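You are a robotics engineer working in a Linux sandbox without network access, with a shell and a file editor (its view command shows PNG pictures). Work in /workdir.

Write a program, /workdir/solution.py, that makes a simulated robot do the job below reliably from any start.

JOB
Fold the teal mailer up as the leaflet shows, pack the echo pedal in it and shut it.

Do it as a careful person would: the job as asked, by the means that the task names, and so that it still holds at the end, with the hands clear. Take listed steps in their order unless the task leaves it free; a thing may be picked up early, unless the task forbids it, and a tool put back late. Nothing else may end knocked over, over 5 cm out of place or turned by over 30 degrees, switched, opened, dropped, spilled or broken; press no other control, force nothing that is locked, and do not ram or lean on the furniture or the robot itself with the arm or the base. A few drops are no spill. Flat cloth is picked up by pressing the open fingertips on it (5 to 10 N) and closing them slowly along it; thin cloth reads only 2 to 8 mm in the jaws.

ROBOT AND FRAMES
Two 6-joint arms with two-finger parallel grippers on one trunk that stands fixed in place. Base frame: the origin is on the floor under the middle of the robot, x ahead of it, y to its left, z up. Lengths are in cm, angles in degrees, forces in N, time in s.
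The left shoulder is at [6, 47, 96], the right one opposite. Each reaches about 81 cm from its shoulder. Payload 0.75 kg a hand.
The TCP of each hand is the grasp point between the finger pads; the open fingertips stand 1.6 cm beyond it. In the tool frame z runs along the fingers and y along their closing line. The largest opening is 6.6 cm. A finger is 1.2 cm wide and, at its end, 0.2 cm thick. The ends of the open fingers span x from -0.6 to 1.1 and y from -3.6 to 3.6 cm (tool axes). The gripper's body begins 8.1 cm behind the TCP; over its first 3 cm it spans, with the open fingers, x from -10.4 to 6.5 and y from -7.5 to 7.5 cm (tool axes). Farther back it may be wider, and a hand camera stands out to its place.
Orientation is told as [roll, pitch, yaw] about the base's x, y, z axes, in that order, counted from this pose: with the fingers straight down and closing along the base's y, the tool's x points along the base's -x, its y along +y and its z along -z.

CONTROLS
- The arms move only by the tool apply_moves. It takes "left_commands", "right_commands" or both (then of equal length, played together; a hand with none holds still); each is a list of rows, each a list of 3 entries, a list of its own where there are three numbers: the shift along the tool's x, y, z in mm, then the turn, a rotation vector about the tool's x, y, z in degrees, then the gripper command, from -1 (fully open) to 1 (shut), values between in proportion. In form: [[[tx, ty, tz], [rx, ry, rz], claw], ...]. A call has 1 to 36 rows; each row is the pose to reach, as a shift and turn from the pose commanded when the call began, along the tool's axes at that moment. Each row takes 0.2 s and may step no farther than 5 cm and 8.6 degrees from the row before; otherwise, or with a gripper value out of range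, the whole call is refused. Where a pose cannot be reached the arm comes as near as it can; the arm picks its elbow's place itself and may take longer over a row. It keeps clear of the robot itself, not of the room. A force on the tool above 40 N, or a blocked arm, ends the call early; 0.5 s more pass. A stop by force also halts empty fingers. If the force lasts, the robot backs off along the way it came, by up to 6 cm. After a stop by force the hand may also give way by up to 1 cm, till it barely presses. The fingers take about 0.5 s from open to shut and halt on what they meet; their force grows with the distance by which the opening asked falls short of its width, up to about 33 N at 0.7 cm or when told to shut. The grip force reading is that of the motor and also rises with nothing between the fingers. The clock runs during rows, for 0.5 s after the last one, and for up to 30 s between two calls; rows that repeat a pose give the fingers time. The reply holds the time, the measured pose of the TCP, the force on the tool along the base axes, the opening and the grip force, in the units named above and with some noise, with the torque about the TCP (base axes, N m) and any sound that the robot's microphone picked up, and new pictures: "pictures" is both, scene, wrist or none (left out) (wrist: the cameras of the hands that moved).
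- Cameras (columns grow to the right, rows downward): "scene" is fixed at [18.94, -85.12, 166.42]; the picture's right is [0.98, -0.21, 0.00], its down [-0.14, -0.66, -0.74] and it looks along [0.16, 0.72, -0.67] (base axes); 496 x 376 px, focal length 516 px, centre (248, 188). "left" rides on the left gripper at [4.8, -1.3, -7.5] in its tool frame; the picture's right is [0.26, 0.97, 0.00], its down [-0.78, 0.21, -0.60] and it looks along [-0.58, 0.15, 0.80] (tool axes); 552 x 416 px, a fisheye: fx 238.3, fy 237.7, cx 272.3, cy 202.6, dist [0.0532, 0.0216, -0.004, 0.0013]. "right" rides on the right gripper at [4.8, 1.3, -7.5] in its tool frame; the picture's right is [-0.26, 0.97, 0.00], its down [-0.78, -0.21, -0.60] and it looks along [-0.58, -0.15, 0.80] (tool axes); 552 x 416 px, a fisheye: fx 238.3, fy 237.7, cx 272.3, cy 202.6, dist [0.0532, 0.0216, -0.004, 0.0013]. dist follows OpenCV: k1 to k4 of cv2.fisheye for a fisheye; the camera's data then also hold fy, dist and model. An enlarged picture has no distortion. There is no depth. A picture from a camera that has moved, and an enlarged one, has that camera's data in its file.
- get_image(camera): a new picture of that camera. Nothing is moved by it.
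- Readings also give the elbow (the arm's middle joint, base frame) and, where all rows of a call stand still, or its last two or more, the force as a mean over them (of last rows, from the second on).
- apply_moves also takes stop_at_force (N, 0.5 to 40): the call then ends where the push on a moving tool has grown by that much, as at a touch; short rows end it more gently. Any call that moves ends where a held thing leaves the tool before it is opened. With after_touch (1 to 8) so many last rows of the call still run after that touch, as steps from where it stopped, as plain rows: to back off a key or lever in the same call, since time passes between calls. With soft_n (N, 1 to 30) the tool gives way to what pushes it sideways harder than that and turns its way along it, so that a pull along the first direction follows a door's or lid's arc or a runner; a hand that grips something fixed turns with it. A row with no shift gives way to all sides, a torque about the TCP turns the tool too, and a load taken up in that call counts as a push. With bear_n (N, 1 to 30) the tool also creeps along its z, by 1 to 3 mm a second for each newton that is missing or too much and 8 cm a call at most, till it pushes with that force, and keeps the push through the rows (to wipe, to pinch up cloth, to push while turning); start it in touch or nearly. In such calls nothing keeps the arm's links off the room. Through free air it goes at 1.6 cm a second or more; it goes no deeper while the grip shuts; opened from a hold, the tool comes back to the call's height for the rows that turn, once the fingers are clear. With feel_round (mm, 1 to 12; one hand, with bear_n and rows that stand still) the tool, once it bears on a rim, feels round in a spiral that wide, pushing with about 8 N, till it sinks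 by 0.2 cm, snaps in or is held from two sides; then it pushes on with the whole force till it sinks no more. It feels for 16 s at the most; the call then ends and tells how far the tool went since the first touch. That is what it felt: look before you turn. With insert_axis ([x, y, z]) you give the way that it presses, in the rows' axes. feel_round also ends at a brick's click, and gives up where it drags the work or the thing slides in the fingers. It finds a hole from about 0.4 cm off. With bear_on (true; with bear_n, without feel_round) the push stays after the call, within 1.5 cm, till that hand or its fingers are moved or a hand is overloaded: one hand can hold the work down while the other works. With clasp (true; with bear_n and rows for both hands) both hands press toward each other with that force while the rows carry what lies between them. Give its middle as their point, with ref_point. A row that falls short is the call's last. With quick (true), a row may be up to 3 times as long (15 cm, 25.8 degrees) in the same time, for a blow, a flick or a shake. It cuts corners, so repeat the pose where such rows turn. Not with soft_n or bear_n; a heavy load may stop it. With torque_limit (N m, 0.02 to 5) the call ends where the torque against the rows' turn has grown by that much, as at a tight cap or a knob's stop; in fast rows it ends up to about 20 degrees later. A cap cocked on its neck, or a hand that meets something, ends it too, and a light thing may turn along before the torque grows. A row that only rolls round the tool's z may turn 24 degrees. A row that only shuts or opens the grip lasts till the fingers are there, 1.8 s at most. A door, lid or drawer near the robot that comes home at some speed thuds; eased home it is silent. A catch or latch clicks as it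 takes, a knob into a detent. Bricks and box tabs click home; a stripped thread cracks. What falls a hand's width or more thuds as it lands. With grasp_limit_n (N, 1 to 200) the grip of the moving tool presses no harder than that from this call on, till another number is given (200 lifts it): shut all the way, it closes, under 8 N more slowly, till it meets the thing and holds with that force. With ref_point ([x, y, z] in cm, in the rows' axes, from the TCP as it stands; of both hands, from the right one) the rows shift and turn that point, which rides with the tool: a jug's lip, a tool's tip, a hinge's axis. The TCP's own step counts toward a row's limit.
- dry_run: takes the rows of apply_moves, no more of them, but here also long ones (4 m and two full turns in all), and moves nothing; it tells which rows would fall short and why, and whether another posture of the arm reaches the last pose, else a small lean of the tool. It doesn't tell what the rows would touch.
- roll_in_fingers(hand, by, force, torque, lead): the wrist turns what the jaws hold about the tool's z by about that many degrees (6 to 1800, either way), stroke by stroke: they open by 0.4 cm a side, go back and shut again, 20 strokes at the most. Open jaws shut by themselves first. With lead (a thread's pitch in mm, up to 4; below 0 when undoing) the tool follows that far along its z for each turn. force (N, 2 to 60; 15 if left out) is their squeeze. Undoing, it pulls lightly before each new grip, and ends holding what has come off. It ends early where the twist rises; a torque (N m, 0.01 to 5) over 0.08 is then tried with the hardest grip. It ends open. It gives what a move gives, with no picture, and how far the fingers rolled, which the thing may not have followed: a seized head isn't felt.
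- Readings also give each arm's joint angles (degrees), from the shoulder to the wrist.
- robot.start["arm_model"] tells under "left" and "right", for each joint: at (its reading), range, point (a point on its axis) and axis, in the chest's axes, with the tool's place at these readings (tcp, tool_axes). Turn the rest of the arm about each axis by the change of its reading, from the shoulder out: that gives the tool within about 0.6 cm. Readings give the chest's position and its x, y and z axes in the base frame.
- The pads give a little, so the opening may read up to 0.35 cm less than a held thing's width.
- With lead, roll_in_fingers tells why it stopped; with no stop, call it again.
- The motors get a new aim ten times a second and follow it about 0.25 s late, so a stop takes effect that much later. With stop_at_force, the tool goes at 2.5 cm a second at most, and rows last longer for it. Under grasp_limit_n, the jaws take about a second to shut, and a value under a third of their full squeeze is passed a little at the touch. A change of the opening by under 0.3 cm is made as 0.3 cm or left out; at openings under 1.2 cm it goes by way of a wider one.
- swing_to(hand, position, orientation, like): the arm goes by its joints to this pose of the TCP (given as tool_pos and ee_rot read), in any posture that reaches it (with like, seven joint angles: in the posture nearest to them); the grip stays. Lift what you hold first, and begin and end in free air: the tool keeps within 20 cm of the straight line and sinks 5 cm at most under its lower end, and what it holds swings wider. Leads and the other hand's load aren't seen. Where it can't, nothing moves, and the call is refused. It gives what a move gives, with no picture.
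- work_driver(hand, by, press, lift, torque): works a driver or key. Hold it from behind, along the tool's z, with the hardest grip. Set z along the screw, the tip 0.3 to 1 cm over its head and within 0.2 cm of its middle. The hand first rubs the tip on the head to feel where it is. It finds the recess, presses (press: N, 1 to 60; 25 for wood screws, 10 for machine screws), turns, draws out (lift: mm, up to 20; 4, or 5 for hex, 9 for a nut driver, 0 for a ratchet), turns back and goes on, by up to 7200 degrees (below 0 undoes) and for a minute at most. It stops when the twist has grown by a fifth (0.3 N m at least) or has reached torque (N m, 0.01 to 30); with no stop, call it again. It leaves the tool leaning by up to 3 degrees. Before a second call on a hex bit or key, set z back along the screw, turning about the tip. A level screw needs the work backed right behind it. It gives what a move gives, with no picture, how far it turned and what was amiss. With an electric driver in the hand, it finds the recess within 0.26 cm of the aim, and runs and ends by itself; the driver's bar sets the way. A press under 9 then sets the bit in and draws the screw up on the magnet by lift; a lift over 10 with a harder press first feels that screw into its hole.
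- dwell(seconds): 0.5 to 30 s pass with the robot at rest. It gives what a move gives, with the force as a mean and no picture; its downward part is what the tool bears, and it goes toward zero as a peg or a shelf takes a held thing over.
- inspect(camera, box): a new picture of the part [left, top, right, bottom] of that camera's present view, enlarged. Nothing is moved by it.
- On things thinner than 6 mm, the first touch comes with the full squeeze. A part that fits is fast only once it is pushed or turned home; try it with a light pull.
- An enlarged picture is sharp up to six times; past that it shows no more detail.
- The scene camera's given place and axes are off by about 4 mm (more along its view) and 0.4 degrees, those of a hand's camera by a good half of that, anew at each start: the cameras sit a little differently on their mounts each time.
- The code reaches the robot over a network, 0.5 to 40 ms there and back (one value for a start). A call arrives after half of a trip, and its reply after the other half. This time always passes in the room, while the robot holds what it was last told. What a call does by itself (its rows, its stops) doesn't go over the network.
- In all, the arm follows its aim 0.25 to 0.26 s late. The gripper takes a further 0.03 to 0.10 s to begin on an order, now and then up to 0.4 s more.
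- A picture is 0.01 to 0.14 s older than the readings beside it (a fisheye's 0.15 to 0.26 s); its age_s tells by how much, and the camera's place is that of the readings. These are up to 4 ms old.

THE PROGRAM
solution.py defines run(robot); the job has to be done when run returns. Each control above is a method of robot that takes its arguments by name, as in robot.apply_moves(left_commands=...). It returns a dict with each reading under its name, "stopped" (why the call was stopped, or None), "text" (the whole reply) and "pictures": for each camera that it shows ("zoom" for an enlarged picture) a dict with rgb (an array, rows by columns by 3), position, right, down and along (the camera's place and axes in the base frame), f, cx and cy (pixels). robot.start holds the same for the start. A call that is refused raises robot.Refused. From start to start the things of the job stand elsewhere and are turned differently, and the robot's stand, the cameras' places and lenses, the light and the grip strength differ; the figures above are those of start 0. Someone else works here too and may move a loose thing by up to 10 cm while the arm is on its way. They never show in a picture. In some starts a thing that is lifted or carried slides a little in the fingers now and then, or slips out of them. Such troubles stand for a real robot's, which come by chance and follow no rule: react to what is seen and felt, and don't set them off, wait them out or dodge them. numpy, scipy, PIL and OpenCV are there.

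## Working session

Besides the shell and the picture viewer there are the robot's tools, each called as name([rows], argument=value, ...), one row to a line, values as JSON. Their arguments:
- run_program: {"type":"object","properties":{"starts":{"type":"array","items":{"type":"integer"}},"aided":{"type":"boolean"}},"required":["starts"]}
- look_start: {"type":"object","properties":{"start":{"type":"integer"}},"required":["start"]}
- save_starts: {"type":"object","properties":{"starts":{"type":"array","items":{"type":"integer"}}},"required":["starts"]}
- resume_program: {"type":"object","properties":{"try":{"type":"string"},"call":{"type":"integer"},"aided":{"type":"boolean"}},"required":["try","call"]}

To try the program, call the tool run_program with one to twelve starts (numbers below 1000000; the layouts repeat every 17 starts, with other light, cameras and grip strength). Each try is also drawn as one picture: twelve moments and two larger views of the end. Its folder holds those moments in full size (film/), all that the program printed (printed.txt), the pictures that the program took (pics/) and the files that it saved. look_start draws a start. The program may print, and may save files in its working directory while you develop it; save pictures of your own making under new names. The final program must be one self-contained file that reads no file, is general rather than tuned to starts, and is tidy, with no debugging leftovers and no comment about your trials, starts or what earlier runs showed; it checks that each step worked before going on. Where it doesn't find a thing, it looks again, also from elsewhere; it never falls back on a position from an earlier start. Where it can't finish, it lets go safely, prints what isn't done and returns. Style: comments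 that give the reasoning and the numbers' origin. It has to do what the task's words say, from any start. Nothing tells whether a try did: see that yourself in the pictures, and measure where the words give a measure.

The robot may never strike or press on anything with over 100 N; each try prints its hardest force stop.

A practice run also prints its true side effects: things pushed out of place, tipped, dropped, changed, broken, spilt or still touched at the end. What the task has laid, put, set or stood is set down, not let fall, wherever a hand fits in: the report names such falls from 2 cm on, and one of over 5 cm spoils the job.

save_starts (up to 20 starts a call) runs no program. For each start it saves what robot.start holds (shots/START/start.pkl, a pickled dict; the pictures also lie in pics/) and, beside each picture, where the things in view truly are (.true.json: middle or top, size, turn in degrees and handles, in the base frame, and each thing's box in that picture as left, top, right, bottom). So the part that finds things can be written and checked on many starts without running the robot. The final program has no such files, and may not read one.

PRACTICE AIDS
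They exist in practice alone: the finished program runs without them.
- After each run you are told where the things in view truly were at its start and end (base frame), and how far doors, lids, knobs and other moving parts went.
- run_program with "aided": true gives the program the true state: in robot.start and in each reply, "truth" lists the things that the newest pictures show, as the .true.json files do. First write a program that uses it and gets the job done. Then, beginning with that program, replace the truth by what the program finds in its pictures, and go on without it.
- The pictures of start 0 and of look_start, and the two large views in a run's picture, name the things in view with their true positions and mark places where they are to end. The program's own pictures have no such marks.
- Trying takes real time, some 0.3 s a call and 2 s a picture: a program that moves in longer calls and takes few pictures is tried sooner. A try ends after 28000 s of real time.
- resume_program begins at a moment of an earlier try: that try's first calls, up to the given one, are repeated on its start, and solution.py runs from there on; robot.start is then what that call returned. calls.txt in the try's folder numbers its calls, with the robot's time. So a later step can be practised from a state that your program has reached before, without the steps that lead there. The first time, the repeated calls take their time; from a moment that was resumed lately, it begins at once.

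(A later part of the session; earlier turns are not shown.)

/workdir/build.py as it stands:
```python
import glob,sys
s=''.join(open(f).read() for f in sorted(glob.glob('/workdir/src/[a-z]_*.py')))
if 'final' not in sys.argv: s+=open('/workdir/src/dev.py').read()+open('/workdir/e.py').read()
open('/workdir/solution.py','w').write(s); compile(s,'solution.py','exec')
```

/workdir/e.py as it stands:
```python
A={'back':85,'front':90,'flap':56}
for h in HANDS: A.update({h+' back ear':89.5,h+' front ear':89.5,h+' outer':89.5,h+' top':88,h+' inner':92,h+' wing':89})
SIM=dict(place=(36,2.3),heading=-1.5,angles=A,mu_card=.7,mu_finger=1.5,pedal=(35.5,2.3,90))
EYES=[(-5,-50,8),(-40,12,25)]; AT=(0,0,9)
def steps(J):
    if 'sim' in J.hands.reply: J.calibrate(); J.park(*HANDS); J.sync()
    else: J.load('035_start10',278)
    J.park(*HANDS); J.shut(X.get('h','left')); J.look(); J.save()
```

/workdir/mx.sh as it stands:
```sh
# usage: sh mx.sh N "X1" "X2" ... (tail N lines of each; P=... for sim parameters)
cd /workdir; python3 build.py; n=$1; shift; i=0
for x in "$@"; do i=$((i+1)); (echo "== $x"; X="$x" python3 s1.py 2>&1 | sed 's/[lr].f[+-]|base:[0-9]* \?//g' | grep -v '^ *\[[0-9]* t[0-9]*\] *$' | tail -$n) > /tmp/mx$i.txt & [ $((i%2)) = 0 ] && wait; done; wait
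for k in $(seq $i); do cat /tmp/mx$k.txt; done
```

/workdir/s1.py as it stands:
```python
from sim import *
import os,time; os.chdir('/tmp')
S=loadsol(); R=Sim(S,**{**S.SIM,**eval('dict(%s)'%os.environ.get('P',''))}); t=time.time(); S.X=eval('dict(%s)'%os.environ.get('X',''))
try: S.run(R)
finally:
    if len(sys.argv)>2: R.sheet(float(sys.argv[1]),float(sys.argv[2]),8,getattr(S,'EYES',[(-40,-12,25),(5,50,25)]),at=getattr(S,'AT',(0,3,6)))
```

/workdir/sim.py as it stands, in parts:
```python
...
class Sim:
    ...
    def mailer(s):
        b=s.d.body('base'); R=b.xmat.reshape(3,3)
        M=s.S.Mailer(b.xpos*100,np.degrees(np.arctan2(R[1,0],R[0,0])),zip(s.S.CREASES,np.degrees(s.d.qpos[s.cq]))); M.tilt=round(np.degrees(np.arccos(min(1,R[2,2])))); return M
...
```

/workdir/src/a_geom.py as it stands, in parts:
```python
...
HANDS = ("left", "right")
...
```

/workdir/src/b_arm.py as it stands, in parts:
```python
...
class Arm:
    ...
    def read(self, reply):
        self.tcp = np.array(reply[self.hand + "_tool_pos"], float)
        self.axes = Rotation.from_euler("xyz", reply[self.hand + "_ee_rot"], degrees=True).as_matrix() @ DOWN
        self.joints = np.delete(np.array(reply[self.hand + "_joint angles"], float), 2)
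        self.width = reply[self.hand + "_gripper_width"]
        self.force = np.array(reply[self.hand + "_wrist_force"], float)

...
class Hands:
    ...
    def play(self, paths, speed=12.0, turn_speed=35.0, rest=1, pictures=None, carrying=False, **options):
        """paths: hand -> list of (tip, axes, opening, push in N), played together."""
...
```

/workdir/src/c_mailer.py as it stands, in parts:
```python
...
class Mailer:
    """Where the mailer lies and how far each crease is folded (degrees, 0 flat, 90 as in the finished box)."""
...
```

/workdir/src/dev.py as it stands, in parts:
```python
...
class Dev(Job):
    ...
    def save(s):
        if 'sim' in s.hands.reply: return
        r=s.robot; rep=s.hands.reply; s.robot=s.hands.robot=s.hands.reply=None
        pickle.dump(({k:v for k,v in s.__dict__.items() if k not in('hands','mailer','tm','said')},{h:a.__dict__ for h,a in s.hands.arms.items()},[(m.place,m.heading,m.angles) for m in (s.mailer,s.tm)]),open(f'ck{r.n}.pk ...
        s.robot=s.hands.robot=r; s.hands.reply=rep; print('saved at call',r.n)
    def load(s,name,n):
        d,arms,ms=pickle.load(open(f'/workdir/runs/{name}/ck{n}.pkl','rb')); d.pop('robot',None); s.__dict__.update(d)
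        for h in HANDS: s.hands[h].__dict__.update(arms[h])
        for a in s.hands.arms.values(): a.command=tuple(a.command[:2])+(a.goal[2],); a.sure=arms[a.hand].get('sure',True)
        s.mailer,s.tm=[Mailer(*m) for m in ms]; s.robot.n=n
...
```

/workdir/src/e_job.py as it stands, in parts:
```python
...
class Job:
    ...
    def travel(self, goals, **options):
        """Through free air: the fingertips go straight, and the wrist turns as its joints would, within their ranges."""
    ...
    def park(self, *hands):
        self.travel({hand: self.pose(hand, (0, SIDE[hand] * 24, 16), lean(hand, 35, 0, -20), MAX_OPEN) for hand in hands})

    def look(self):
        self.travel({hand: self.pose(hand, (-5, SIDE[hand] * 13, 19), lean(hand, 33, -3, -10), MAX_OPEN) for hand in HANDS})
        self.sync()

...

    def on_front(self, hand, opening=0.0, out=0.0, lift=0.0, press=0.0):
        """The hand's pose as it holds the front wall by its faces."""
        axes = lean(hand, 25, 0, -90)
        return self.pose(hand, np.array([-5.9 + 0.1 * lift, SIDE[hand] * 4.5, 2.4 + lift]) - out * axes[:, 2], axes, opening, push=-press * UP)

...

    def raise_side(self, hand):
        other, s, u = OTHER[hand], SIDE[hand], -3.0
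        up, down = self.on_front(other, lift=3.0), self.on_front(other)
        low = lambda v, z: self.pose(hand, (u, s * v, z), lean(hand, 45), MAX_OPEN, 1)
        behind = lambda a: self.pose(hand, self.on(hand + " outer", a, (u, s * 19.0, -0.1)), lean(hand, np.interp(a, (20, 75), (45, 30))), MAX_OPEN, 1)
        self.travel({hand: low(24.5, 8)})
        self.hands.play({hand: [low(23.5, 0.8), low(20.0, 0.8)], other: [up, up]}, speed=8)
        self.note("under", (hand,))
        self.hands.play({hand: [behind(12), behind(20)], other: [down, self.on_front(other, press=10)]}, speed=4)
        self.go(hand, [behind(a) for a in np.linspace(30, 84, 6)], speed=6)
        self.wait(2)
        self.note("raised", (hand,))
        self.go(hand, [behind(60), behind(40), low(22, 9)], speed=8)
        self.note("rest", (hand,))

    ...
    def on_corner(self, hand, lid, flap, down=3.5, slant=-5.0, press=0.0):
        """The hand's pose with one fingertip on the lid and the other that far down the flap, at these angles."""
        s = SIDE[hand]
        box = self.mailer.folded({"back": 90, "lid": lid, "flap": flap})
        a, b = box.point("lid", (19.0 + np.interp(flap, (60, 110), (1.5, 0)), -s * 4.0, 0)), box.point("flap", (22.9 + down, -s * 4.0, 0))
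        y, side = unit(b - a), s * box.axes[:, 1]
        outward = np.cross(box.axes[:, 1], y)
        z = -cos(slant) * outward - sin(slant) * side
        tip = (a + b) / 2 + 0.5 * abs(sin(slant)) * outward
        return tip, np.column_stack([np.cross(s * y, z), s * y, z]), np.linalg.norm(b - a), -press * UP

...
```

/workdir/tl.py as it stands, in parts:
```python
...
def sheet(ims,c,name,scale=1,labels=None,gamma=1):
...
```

```bash
cd /workdir; python3 - <<'E'
s=open('src/e_job.py').read()
s=s.replace("np.column_stack([np.cross(s * y, z), s * y, z])","np.column_stack([np.cross(-s * y, z), -s * y, z])")
i=s.index('    def raise_side(')
s=s[:i]+'''    def pull(self, place, heading):
        """Slide the box by its front wall, with both hands."""
        both = lambda *steps: {hand: [self.on_front(hand, *step) for step in steps] for hand in HANDS}
        self.travel({hand: self.on_front(hand, 4.0, 6.0) for hand in HANDS})
        self.hands.play(both((4.0,), (), ()), speed=8)
        self.mailer = Mailer([*place, self.mailer.place[2]], heading, self.mailer.angles)
        self.hands.play(both(()), speed=5, turn_speed=15)
        self.hands.play(both((3.0,), (3.0, 6.0)))

'''+s[i:]
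open('src/e_job.py','w').write(s)
s=open('e.py').read()
s=s.replace("place=(36,2.3)","place=(41.3,2.3)").replace("pedal=(35.5,2.3,90)","pedal=(41,2.3,90)").replace("J.park(*HANDS); J.shut","J.pull((35.5,2),0); J.look(); J.save(); J.park(*HANDS); J.shut")
open('e.py','w').write(s)
E
sh mx.sh 26 "h='left'"
```

```text
== h='left'
3 sync [41.30 2.30 h-1.5] front90 back85 flap56 l.O90 l.W88 l.I92 l.fe90 l.be89 l.wg89 r.O90 r.W88 r.I92 r.fe90 r.be89 r.wg89
   [5 t11] l.f+|front:28 l.f-|front:28 r.f+|front:28 r.f-|front:28 l.rail~Lwing=0.6 r.rail~Rwing=0.6 l.dummy~r.dummy=0.6
8 sync [36.05 2.01 h0.0] front90 back84 flap56 l.O90 l.W88 l.I92 l.fe90 l.be90 l.wg89 r.O90 r.W88 r.I92 r.fe89 r.be89 r.wg89
shift -0.09800931799275237
15 lid back91 lid53 flap66 tab[9.16 0.11] w5.26 g0
16 tuck flap119 tab[9.16 0.11] w3.98 g0
   [17 t40] l.f+|lid:4
17 in lid74 flap108 tab[9.16 0.11] w3.94 g0
18 free [35.5 2.0 h-2] front84 lid81 flap95 tab[9.16 0.11] w4.58 g0
   [19 t44] l.f+|lid:6 base|flap:4
21 shut lid91 flap89 tab[9.16 0.11] w5.85 g0
23 sync [35.44 2.05 h-1.9] front85 back91 lid91 flap89 l.O90 l.W88 l.I92 l.fe90 l.be90 l.wg89 r.O90 r.W88 r.I92 r.fe89 r.be89 r.wg89
```

```bash
cd /workdir; python3 - <<'E'
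s=open('src/e_job.py').read()
s=s.replace("def on_front(self, hand, opening=0.0, out=0.0, lift=0.0, press=0.0):","def on_front(self, hand, opening=0.0, out=0.0, lift=0.0, press=0.0, v=4.5):").replace("SIDE[hand] * 4.5, 2.4 + lift]","SIDE[hand] * v, 2.4 + lift]")
s=s.replace("[self.on_front(hand, *step) for step in steps]","[self.on_front(hand, *step, lift=1.0, v=5.8) for step in steps]").replace("{hand: self.on_front(hand, 4.0, 6.0) for hand in HANDS}","{hand: self.on_front(hand, 4.0, 5.0, 1.0, v=5.8) for hand in HANDS}").replace("both((3.0,), (3.0, 6.0))","both((3.0,), (3.0, 5.0))")
open('src/e_job.py','w').write(s)
E
sh mx.sh 26 "h='left'" | head -5
```

```text
== h='left'
3 sync [41.30 2.30 h-1.5] front90 back85 flap56 l.O90 l.W88 l.I92 l.fe90 l.be89 l.wg89 r.O90 r.W88 r.I92 r.fe90 r.be89 r.wg89
   [5 t11] l.f+|front:28 l.f-|front:29 r.f+|front:28 r.f-|front:28 l.rail~Lwing=0.7 r.rail~Rwing=0.7
8 sync [36.10 2.02 h0.0] front90 back84 flap56 l.O90 l.W88 l.I92 l.fe90 l.be90 l.wg89 r.O90 r.W88 r.I92 r.fe89 r.be89 r.wg89
shift -0.10136256016668721
```

resume_program(try="035_start10", call=278, aided=true)

```text
start 10: the program ran to its end; ended at 571 s after 31 calls; force stops 0; side effects: none; picture: runs/038_start10/film.png
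truly, at the start (base frame, cm): teal mailer middle [31.6, -4.0, 74.1], turned -71.0 degrees; echo pedal middle [60.5, -25.0, 76.1], turned 32.0 degrees; teal mailer inside top [32.0, -3.9, 74.3], turned -71.0 degrees; teal mailer left back ear middle [35.7, 10.2, 74.1], turned to 0.0 degrees (shut 90.0, open 0.0); teal mailer left outer wall middle [27.5, 7.9, 74.1], turned to -0.0 degrees (shut 90.0, open 0.0); teal mailer left wall top middle [26.5, 10.8, 74.1], turned to 0.0 degrees (shut 90.0, open 0.0); teal mailer left inner wall middle [25.5, 13.7, 74.1], turned to 0.0 degrees (shut 90.0, open 0.0); teal mailer left lid wing middle [44.4, 11.8, 74.1], turned to 0.0 degrees (shut 90.0, open 0.0); teal mailer back wall middle [39.8, -1.2, 74.1], turned to -0.0 degrees (shut 90.0, open 0.0); teal mailer lid middle [47.8, 1.6, 74.1], turned to -0.0 degrees (shut 90.0, open 0.0); teal mailer left front ear middle [19.6, 4.7, 74.1], turned to -0.0 degrees (shut 90.0, open 0.0); teal mailer right inner wall middle [37.7, -21.7, 74.1], turned to 0.0 degrees (shut 90.0, open 0.0); teal mailer right wall top middle [36.7, -18.8, 74.1], turned to 0.0 degrees (shut 90.0, open 0.0); teal mailer front wall middle [23.4, -6.8, 74.1], turned to 0.0 degrees (shut 90.0, open 0.0); teal mailer right outer wall middle [35.7, -15.9, 74.1], turned to -0.0 degrees (shut 90.0, open 0.0); teal mailer right front ear middle [27.5, -18.2, 74.1], turned to -0.0 degrees (shut 90.0, open 0.0)
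truly, at the end (base frame, cm): teal mailer right wall top middle [35.0, -7.5, 79.7], turned to 88.7 degrees (shut 90.0, open 0.0); teal mailer left wall top middle [35.5, 11.5, 79.7], turned to 83.9 degrees (shut 90.0, open 0.0); teal mailer right lid wing middle [34.9, -6.7, 77.4], turned to 89.6 degrees (shut 90.0, open 0.0); teal mailer right outer wall middle [34.9, -7.8, 76.9], turned to 89.5 degrees (shut 90.0, open 0.0); teal mailer left lid wing middle [35.4, 10.8, 77.4], turned to 88.9 degrees (shut 90.0, open 0.0); teal mailer right inner wall middle [35.0, -7.1, 77.0], turned to 90.6 degrees (shut 90.0, open 0.0); teal mailer left outer wall middle [35.5, 11.9, 76.9], turned to 89.5 degrees (shut 90.0, open 0.0); teal mailer left inner wall middle [35.5, 11.2, 77.0], turned to 95.3 degrees (shut 90.0, open 0.0); teal mailer lid middle [35.2, 2.0, 79.4], turned to 90.9 degrees (shut 90.0, open 0.0); teal mailer front wall middle [29.3, 2.2, 76.9], turned to 88.6 degrees (shut 90.0, open 0.0); teal mailer tuck flap middle [29.6, 2.2, 76.8], turned to 88.6 degrees (shut 90.0, open 0.0); teal mailer back wall middle [41.1, 1.9, 76.9], turned to 91.4 degrees (shut 90.0, open 0.0)
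truly, parts that move: teal mailer left back ear turns from 90 (shut) to 0 (open) degrees: 0 at the start, 0 to 89.5 on the way, 89.5 at the end; teal mailer left outer wall turns from 90 (shut) to 0 (open) degrees: -0 at the start, -0 to 89.5 on the way, 89.5 at the end; teal mailer left wall top turns from 90 (shut) to 0 (open) degrees: 0 at the start, 0 to 84 on the way, 83.9 at the end; teal mailer left inner wall turns from 90 (shut) to 0 (open) degrees: 0 at the start, 0 to 95.3 on the way, 95.3 at the end; teal mailer left lid wing turns from 90 (shut) to 0 (open) degrees: 0 at the start, 0 to 89 on the way, 88.9 at the end; teal mailer back wall turns from 90 (shut) to 0 (open) degrees: -0 at the start, -0 to 91.4 on the way, 91.4 at the end; teal mailer lid turns from 90 (shut) to 0 (open) degrees: -0 at the start, -0.9 to 90.9 on the way, 90.9 at the end; teal mailer left front ear turns from 90 (shut) to 0 (open) degrees: -0 at the start, -0 to 89.5 on the way, 89.5 at the end
286 sync [35.86 2.06 h0.3] front89 back85 lid-1 flap56 l.O90 l.W84 l.I95 l.fe90? l.be90 l.wg89 r.O90 r.W89 r.I90 r.fe90? r.be90? r.wg90
saved at call 286
shift -0.09427784718694276
294 lid [35.3 2.0 h-2] back91 lid46 flap79 tab[9.08 0.16] w5.35 g0.3
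296 tuck [35.8 2.0 h0] lid50 flap113 tab[9.08 0.16] w3.96 g1.1 l[-0.6 -0.3 0.3]F[-4 2 2]
298 in lid72 flap101 tab[9.08 0.16] w3.96 g2.6
300 free [35.2 2.0 h-2] lid78 flap98 tab[9.08 0.17] w4.65 g0.3
304 shut lid91 flap89 tab[9.08 0.16] w5.94 g0.1
309 sync [35.23 2.03 h-1.6] front89 back91 lid91 flap89 l.O90 l.W84 l.I95 l.fe90? l.be90? l.wg89 r.O90 r.W89 r.I91 r.fe90? r.be90? r.wg90
saved at call 309
```

View /workdir/runs/038_start10/film.png

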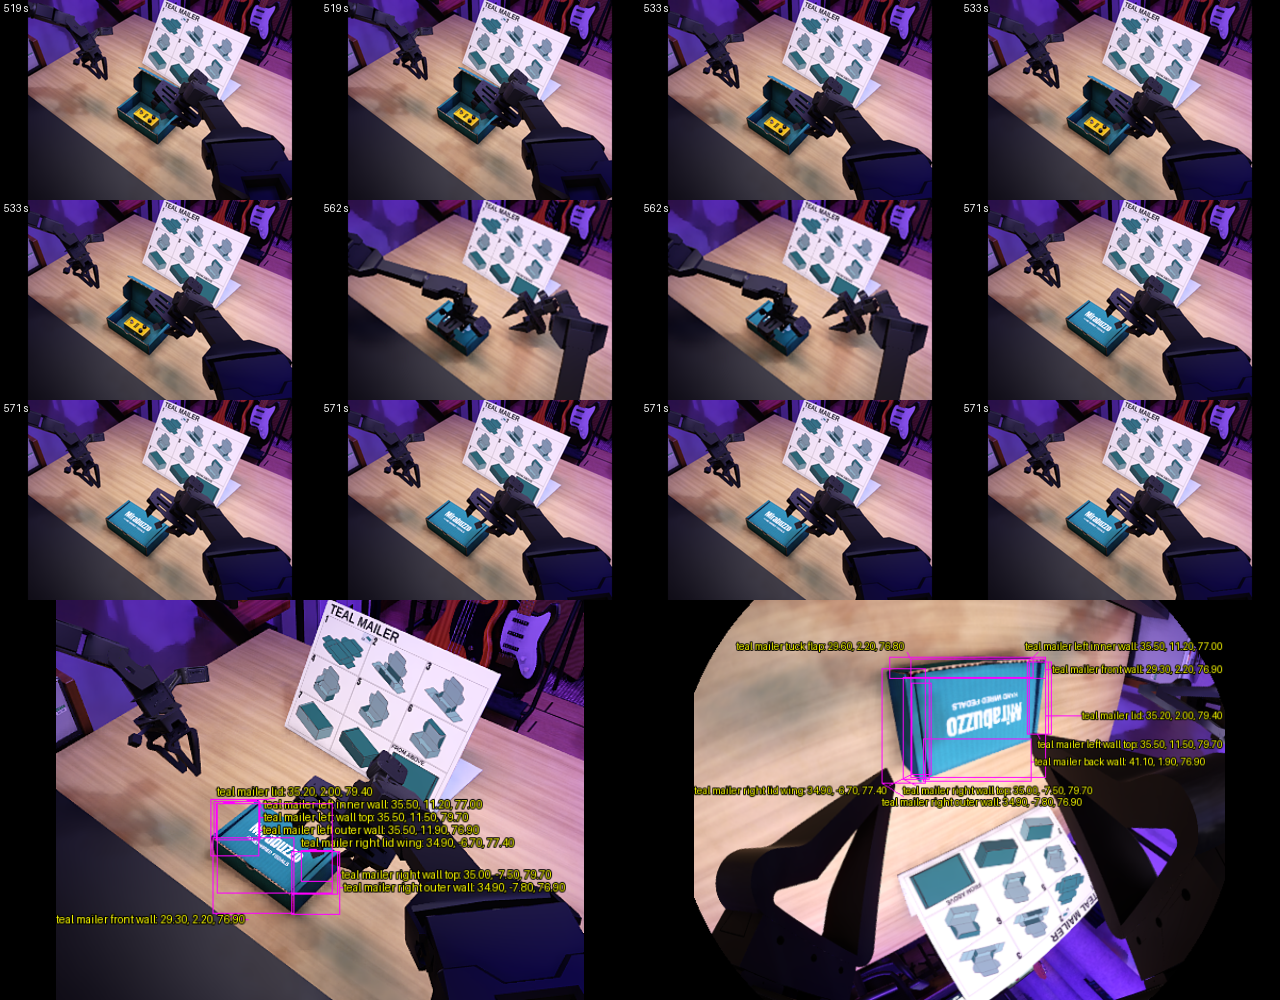

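```bash
cd /workdir
cp -r src /tmp/src_038; ls runs/028_start10/pics runs/035_start10/pics runs/025_start10/pics| grep scene.png | tr '\n' ' '; python3 -c "
from tl import *
import glob
fs=[]
for run,k in (('028',0),('028',2),('035',1)):
    s=sorted(glob.glob(f'runs/{run}_start10/pics/*scene.png'),key=lambda s:int(s.split('/')[-1].split('_')[0]))[k]; n=int(s.split('/')[-1].split('_')[0]); d=s.rsplit('/',1)[0]
    fs+=[f'{d}/{n+1:03d}_left.png',f'{d}/{n+2:03d}_right.png',s]
sheet(fs,3,'m1.png',gamma=.8)"
```

```text
067_scene.png 076_scene.png 108_scene.png 116_scene.png 142_scene.png 167_scene.png 180_scene.png 189_scene.png 210_scene.png 120_scene.png 122_scene.png 152_scene.png 180_scene.png 189_scene.png 295_scene.png 311_scene.png 331_scene.png 351_scene.png Traceback (most recent call last):
  File "<string>", line 8, in <module>
    sheet(fs,3,'m1.png',gamma=.8)
    ~~~~~^^^^^^^^^^^^^^^^^^^^^^^^
  File "/workdir/tl.py", line 8, in sheet
    ims=[Image.open(i).convert('RGB') if isinstance(i,str) else Image.fromarray(i) if isinstance(i,np.ndarray) else i for i in ims]
         ~~~~~~~~~~^^^
    fp = builtins.open(filename, "rb")
FileNotFoundError: [Errno 2] No such file or directory: 'runs/028_start10/pics/121_left.png'
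```

View /workdir/m1.png

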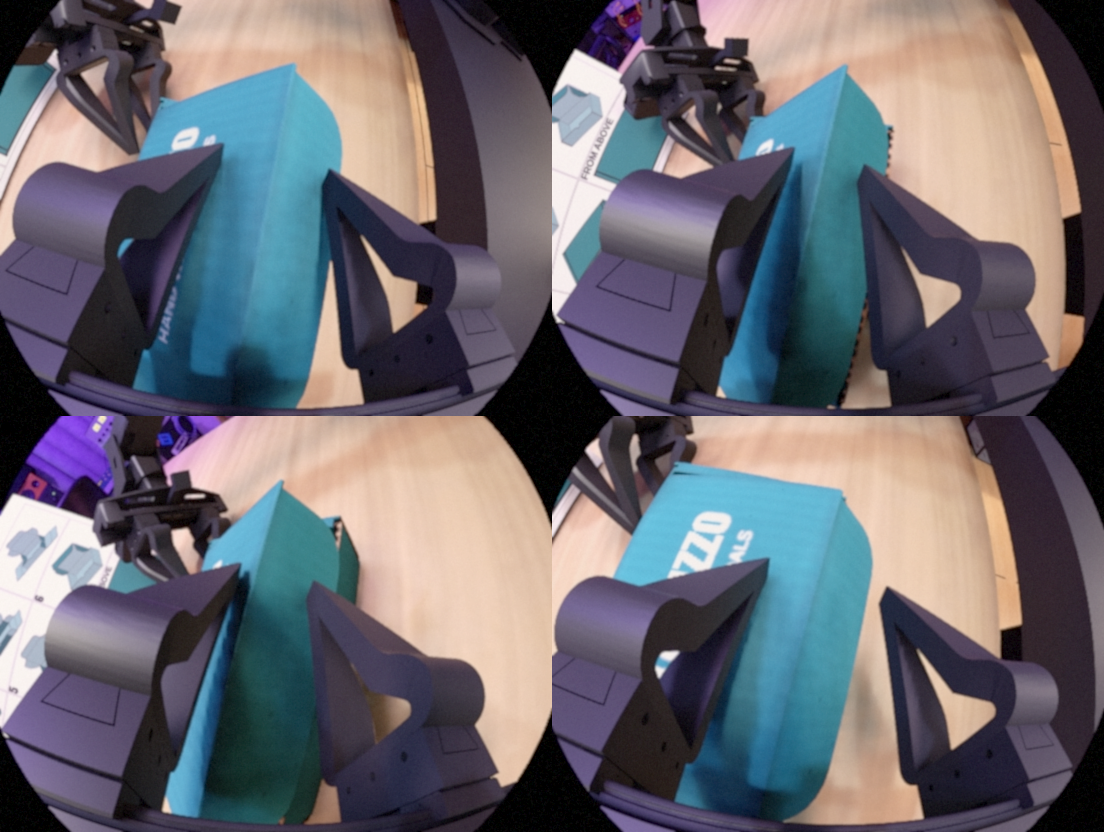

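```bash
cd /workdir; python3 -c "
from tl import *
import glob
fs=[]
for run,n in (('028',122),('028',189),('035',311)):
    d=f'runs/{run}_start10/pics'
    fs+=[f'{d}/{n+1:03d}_left.png',f'{d}/{n+2:03d}_right.png',f'{d}/{n:03d}_scene.png']
sheet(fs,3,'m1.png',gamma=.8)" && echo ok
```

```text
ok
```

View /workdir/m1.png

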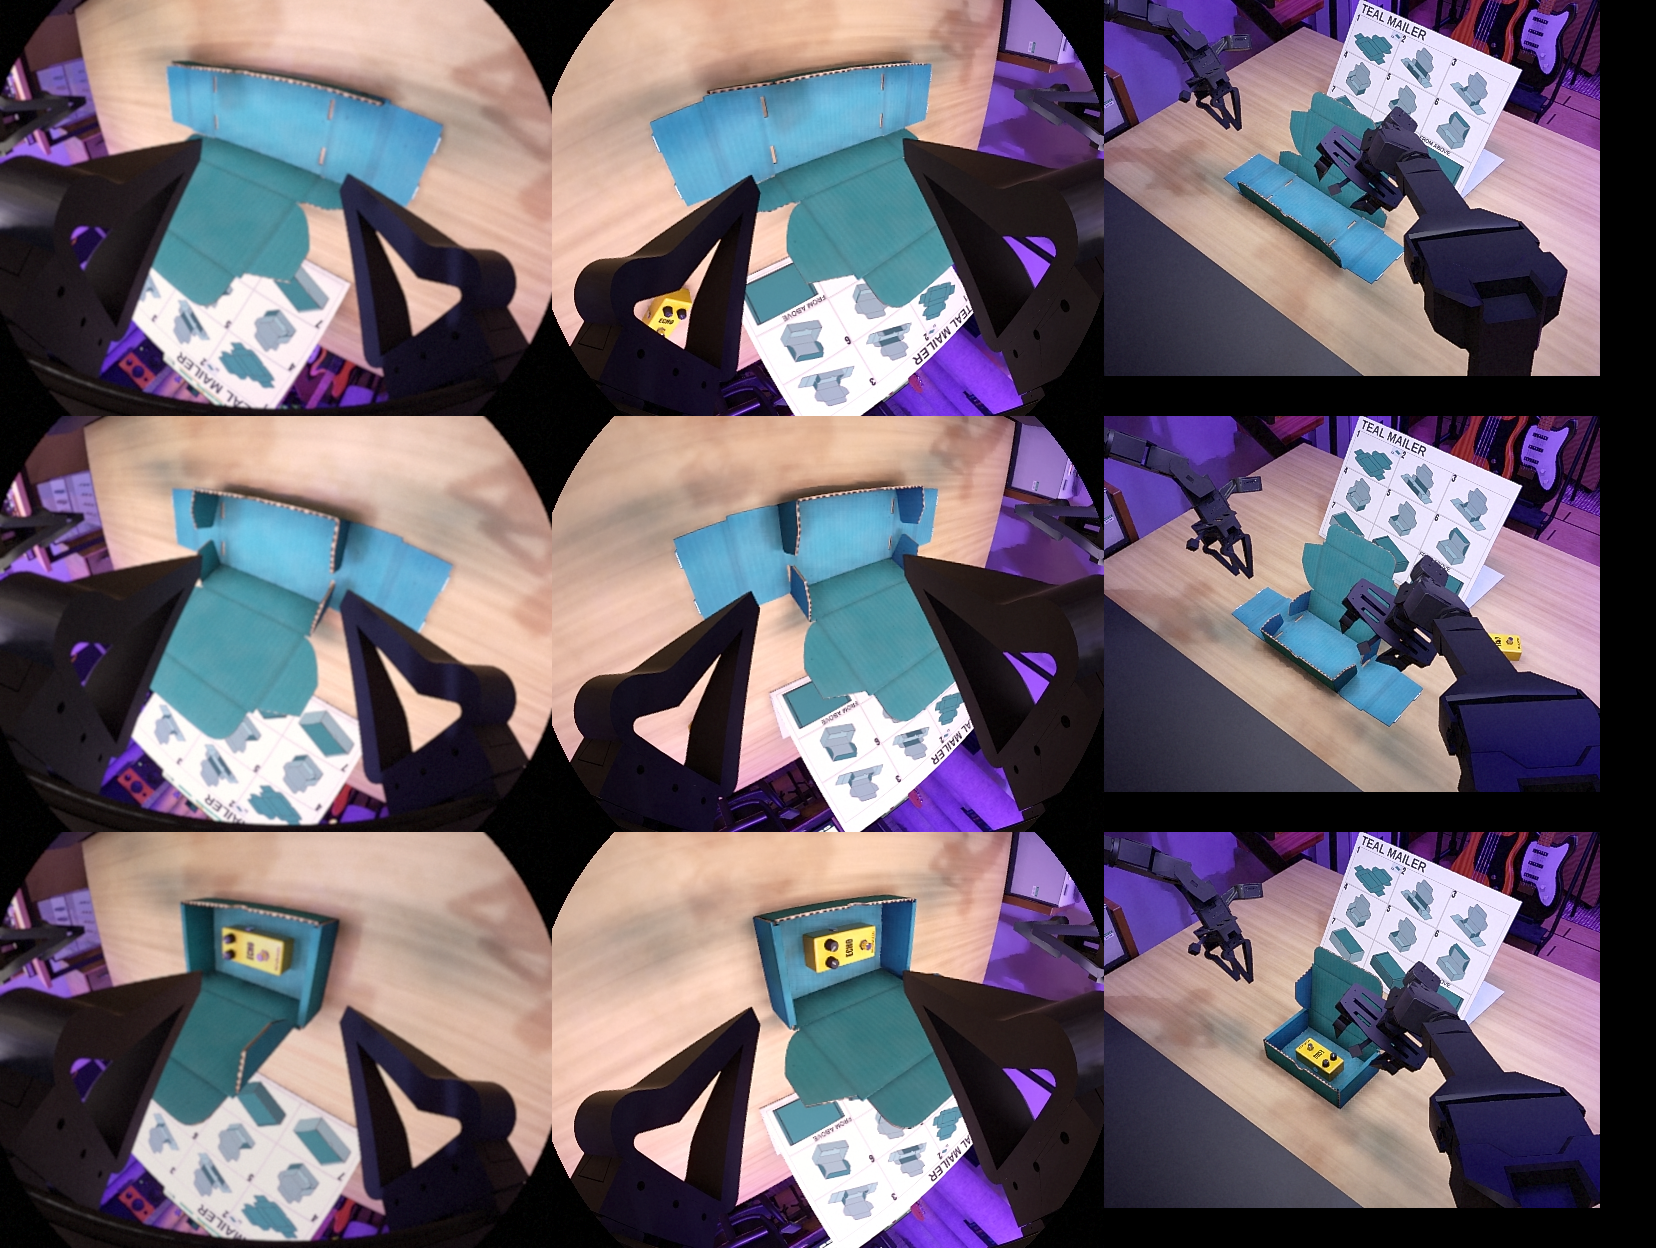

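```bash
cd /workdir; for r in 021 025 027 028 033 034; do echo "== $r"; sed -n '/^def steps/,$p' runs/${r}_start10/solution.py | cut -c1-260; done; grep -h "sync\|clamped\|flat\| up" runs/025_start10/printed.txt | cut -c1-150 | head -14
```

```text
== 021
def steps(J):
    if 'sim' in J.hands.reply: J.calibrate()
    else: J.load('011_start10',9)
    J.drag((32.5,1),0,(8.6,12),25,10); J.sync(); J.save()
    J.raise_back(); J.sync(); J.save()
== 025
def steps(J):
    if 'sim' in J.hands.reply: J.calibrate(); J.park(*HANDS)
    else: J.load('021_start10',49)
    J.drag((42.5,5),-15,(0,13),30,0); J.park(*HANDS); J.sync(); J.save()
    J.raise_wall('left','front'); J.park(*HANDS); J.sync(('left','scene')); J.save()
    J.drag((42,9),0,(0,13),30,0); J.park(*HANDS); J.sync(); J.save()
    for h in HANDS:
        J.fold_ears(h); J.park(*HANDS); J.sync(); J.save()
    for h in HANDS[:1]:
        J.roll_side(h); J.park(*HANDS); J.sync(); J.save()
== 027
def steps(J):
    if 'sim' in J.hands.reply: J.calibrate(); J.park(*HANDS)
    else:
        J.load('025_start10',89); J.look()
        for h in HANDS:
            J.park(h); J.fold_ears(h); J.look(); J.save()
        J.drag((38,1),0,(0,14),30,0)
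    J.look(); J.save()
    for h in HANDS:
        J.park(h); J.hold_front(OTHER[h]); J.raise_side(h); J.save(); J.straighten(h); J.roll_side(h); J.let_front_go(OTHER[h]); J.look(); J.save()
== 028
def steps(J):
    if 'sim' in J.hands.reply: J.calibrate(); J.park(*HANDS)
    else:
        J.load('025_start10',89); J.look()
        for h in HANDS:
            J.park(h); J.fold_ears(h); J.look(); J.save()
        J.drag((38,1),0,(0,14),30,0)
    J.look(); J.save()
    for h in HANDS:
        J.park(h); J.hold_front(OTHER[h]); J.raise_side(h); J.save(); J.straighten(h); J.roll_side(h); J.let_front_go(OTHER[h]); J.look(); J.save()
== 033
def steps(J):
    h='left'; o='right'
    if 'sim' in J.hands.reply: J.calibrate(); J.park(*HANDS); J.hold_front(o); J.go(o,[J.on_front(o,press=10)]); roll(J,h,**X); return
    J.load('028_start10',164)
    for h in HANDS:
        if h=='right': J.park(h); J.hold_front(OTHER[h]); J.raise_side(h); J.save()
        J.straighten(h); roll(J,h,int(h=='right')); J.let_front_go(OTHER[h]); J.look(); J.save()
== 034
def steps(J):
    J.load('033_start10',204); h='right'
    J.roll_side(h); J.seat_side(h); J.let_front_go(OTHER[h]); J.look(); J.save()
    # pictures of the pedal
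    P=np.array([60.5,-25,74.])+J.bias
    for d,a in (((-14,-4,16),(10,-25,0)),((-4,-2,14),(0,-5,0))):
        J.travel({h:(P+d,lean(h,*a),6.6,NO_PUSH)}); V=View(J.robot.get_image(camera=h)['pictures'][h],J.hands[h]); c=V.project(P+(0,0,2)); n=60
        J.robot.inspect(camera=h,box=[float(x) for x in (c[0]-n*1.33,c[1]-n,c[0]+n*1.33,c[1]+n)])
    J.park(h); J.save()
56 sync [41.20 4.58 h-12.8] front3? back83? l.fe1 l.be3 r.fe1 r.be-4
65 up [41.20 4.59 h-12.7] back76 l.fe51 l.be3 r.fe1 r.be-4 l[0.13 0.16 0.02]F[-1 1 -1] r[-0.1 -0.2  0.15]F[-1 -3 17]
67 sync [41.20 4.59 h-12.7] back76 l.fe22 l.be3 r.fe1 r.be-4
72 clamped [41.29 4.47 h-13.4] back76 l.fe46 l.be3 r.fe1 r.be-4 l[ 0.02 -0.03 0.03]F[-3 1 -2] r[-0.04 -0.21 0.16]F[-1 -3 15]
77 flat [41.71 4.40 h-10.9 TILT2] front144 back77 l.O2 l.fe-24 l.be3 r.fe-17 r.be-4? l[ 0.24 -0.08 0.58]F[-2 -1 4] r[-0.06 -0.06 -0.07]F[1 2 0]
82 sync [41.87 4.68 h-8.8] front144? back77? l.O1 l.fe3 l.be3 r.fe-5 r.be-4
89 sync [42.02 8.50 h-2.3] front144? back77? l.fe3 l.be3 r.fe-5 r.be-4
111 sync [42.38 8.80 h-4.0] front84? back72? l.fe3 l.be90 r.W1 r.fe-5 r.be-4
133 sync [42.52 8.75 h-3.4] front80? back71? l.fe3 l.be90 r.W1 r.I1 r.fe90 r.be94
142 up [42.59 8.85 h-3.4] front77 back71 l.O3 l.W25 l.I14 l.fe3 l.be90 r.W1 r.I1? r.fe90 r.be94 l[ 0.12 0.51 -0.09]F[ 1 2 -2] r[ 0.13 -0.08 0.25]F[-3 
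145 sync [42.50 8.89 h-2.9] front77 back71 l.W6 l.I-1 l.fe3 l.be90 r.W1 r.I1 r.fe90 r.be94
151 up [42.51 8.89 h-2.8] front77 back71 l.O3 l.W27 l.I13 l.fe3 l.be90 r.W1 r.I1? r.fe90 r.be94 l[ 0.1  0.42 -0.07]F[-1 3 -2] r[ 0.09 -0.05 0.24]F[-2 
154 sync [42.51 8.89 h-2.9] front77 back71 l.W8 l.I-1 l.fe3 l.be90 r.W1 r.I1 r.fe90 r.be94
173 sync [42.52 8.95 h-2.6] front77? back71? l.W66 l.I5 l.fe3 l.be90 r.W1 r.I1 r.fe89 r.be94
```

```bash
cd /workdir; python3 - <<'E'
import pickle,glob,json
for i in range(17):
    T={}
    for f in glob.glob(f'shots/{i}/pics/*.true.json'):
        j=json.load(open(f)); j=j if isinstance(j,list) else j.get('things',j)
        for t in j: T[t['name']]=t
    g=lambda n:(T[n]['centre'][:2],T[n].get('yaw')) if n in T else None
    m=g('teal mailer'); print(i,m[0],m[1]+90,g('echo pedal'),g('mailer leaflet'),[k for k in T if 'mailer' not in k and 'pedal' not in k])
print(T.get('mailer leaflet'),T.get('echo pedal'))
E
```

```text
0 [32.8, 9.0] 14.0 ([58.2, -22.6], 115.0) None []
1 [38.4, 11.0] 5.0 ([57.8, -24.1], -3.0) None []
2 [25.9, 6.5] 3.0 ([53.1, -23.7], -111.0) None []
3 [35.9, 0.0] -27.0 ([59.6, -21.4], -81.0) None []
4 [30.9, 4.0] 21.0 ([60.3, -23.7], 88.0) None []
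5 [34.3, 7.0] -26.0 ([57.5, -24.1], -72.0) None []
6 [30.5, 0.3] 34.0 ([55.9, -22.1], -94.0) None []
7 [31.0, -0.5] 5.0 ([52.3, -21.7], -93.0) None []
8 [31.5, -6.5] 29.0 ([52.9, -24.3], 166.0) None []
9 [33.0, 4.2] 23.0 ([57.5, -24.2], 22.0) None []
10 [31.6, -4.0] 19.0 ([60.5, -25.0], 32.0) None []
11 [29.7, -6.5] 36.0 ([54.3, -24.2], -100.0) None []
12 [34.1, -3.5] 11.0 ([60.2, -23.4], 91.0) None []
13 [29.5, -0.3] 16.0 ([52.4, -23.7], 79.0) None []
14 [30.4, -1.0] -27.0 ([55.8, -24.8], -17.0) None []
15 [35.8, 6.9] -20.0 ([59.2, -23.2], 109.0) None []
16 [37.0, 1.3] -30.0 ([64.0, -16.9], -179.0) None []
None {'name': 'echo pedal', 'centre': [64.0, -16.9, 76.1], 'size': [4.4, 9.4, 4.3], 'yaw': -179.0, 'tilt': 0, 'foot_top_z': [74.0, 78.3], 'box': [90, 215, 113, 219]}
```

```bash
cd /workdir; python3 -c "
from tl import *
import glob
fs=sorted(glob.glob('runs/034_start10/pics/*.png'),key=lambda s:int(s.split('/')[-1].split('_')[0]))[-4:]; print(fs)
sheet([Image.open(f).convert('RGB').resize((552,416)) for f in fs],4,'m1.png',scale=.75,gamma=.9)"; cat runs/038_start10/calls.txt | tail -4; tail -3 runs/038_start10/printed.txt
```

```text
['runs/034_start10/pics/274_right.png', 'runs/034_start10/pics/275_zoom.png', 'runs/034_start10/pics/277_right.png', 'runs/034_start10/pics/278_zoom.png']
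306 571.4 s apply_moves
307 571.4 s get_image
308 571.4 s get_image
309 571.5 s get_image
304 shut lid91 flap89 tab[9.08 0.16] w5.94 g0.1
309 sync [35.23 2.03 h-1.6] front89 back91 lid91 flap89 l.O90 l.W84 l.I95 l.fe90? l.be90? l.wg89 r.O90 r.W89 r.I91 r.fe90? r.be90? r.wg90
saved at call 309
```

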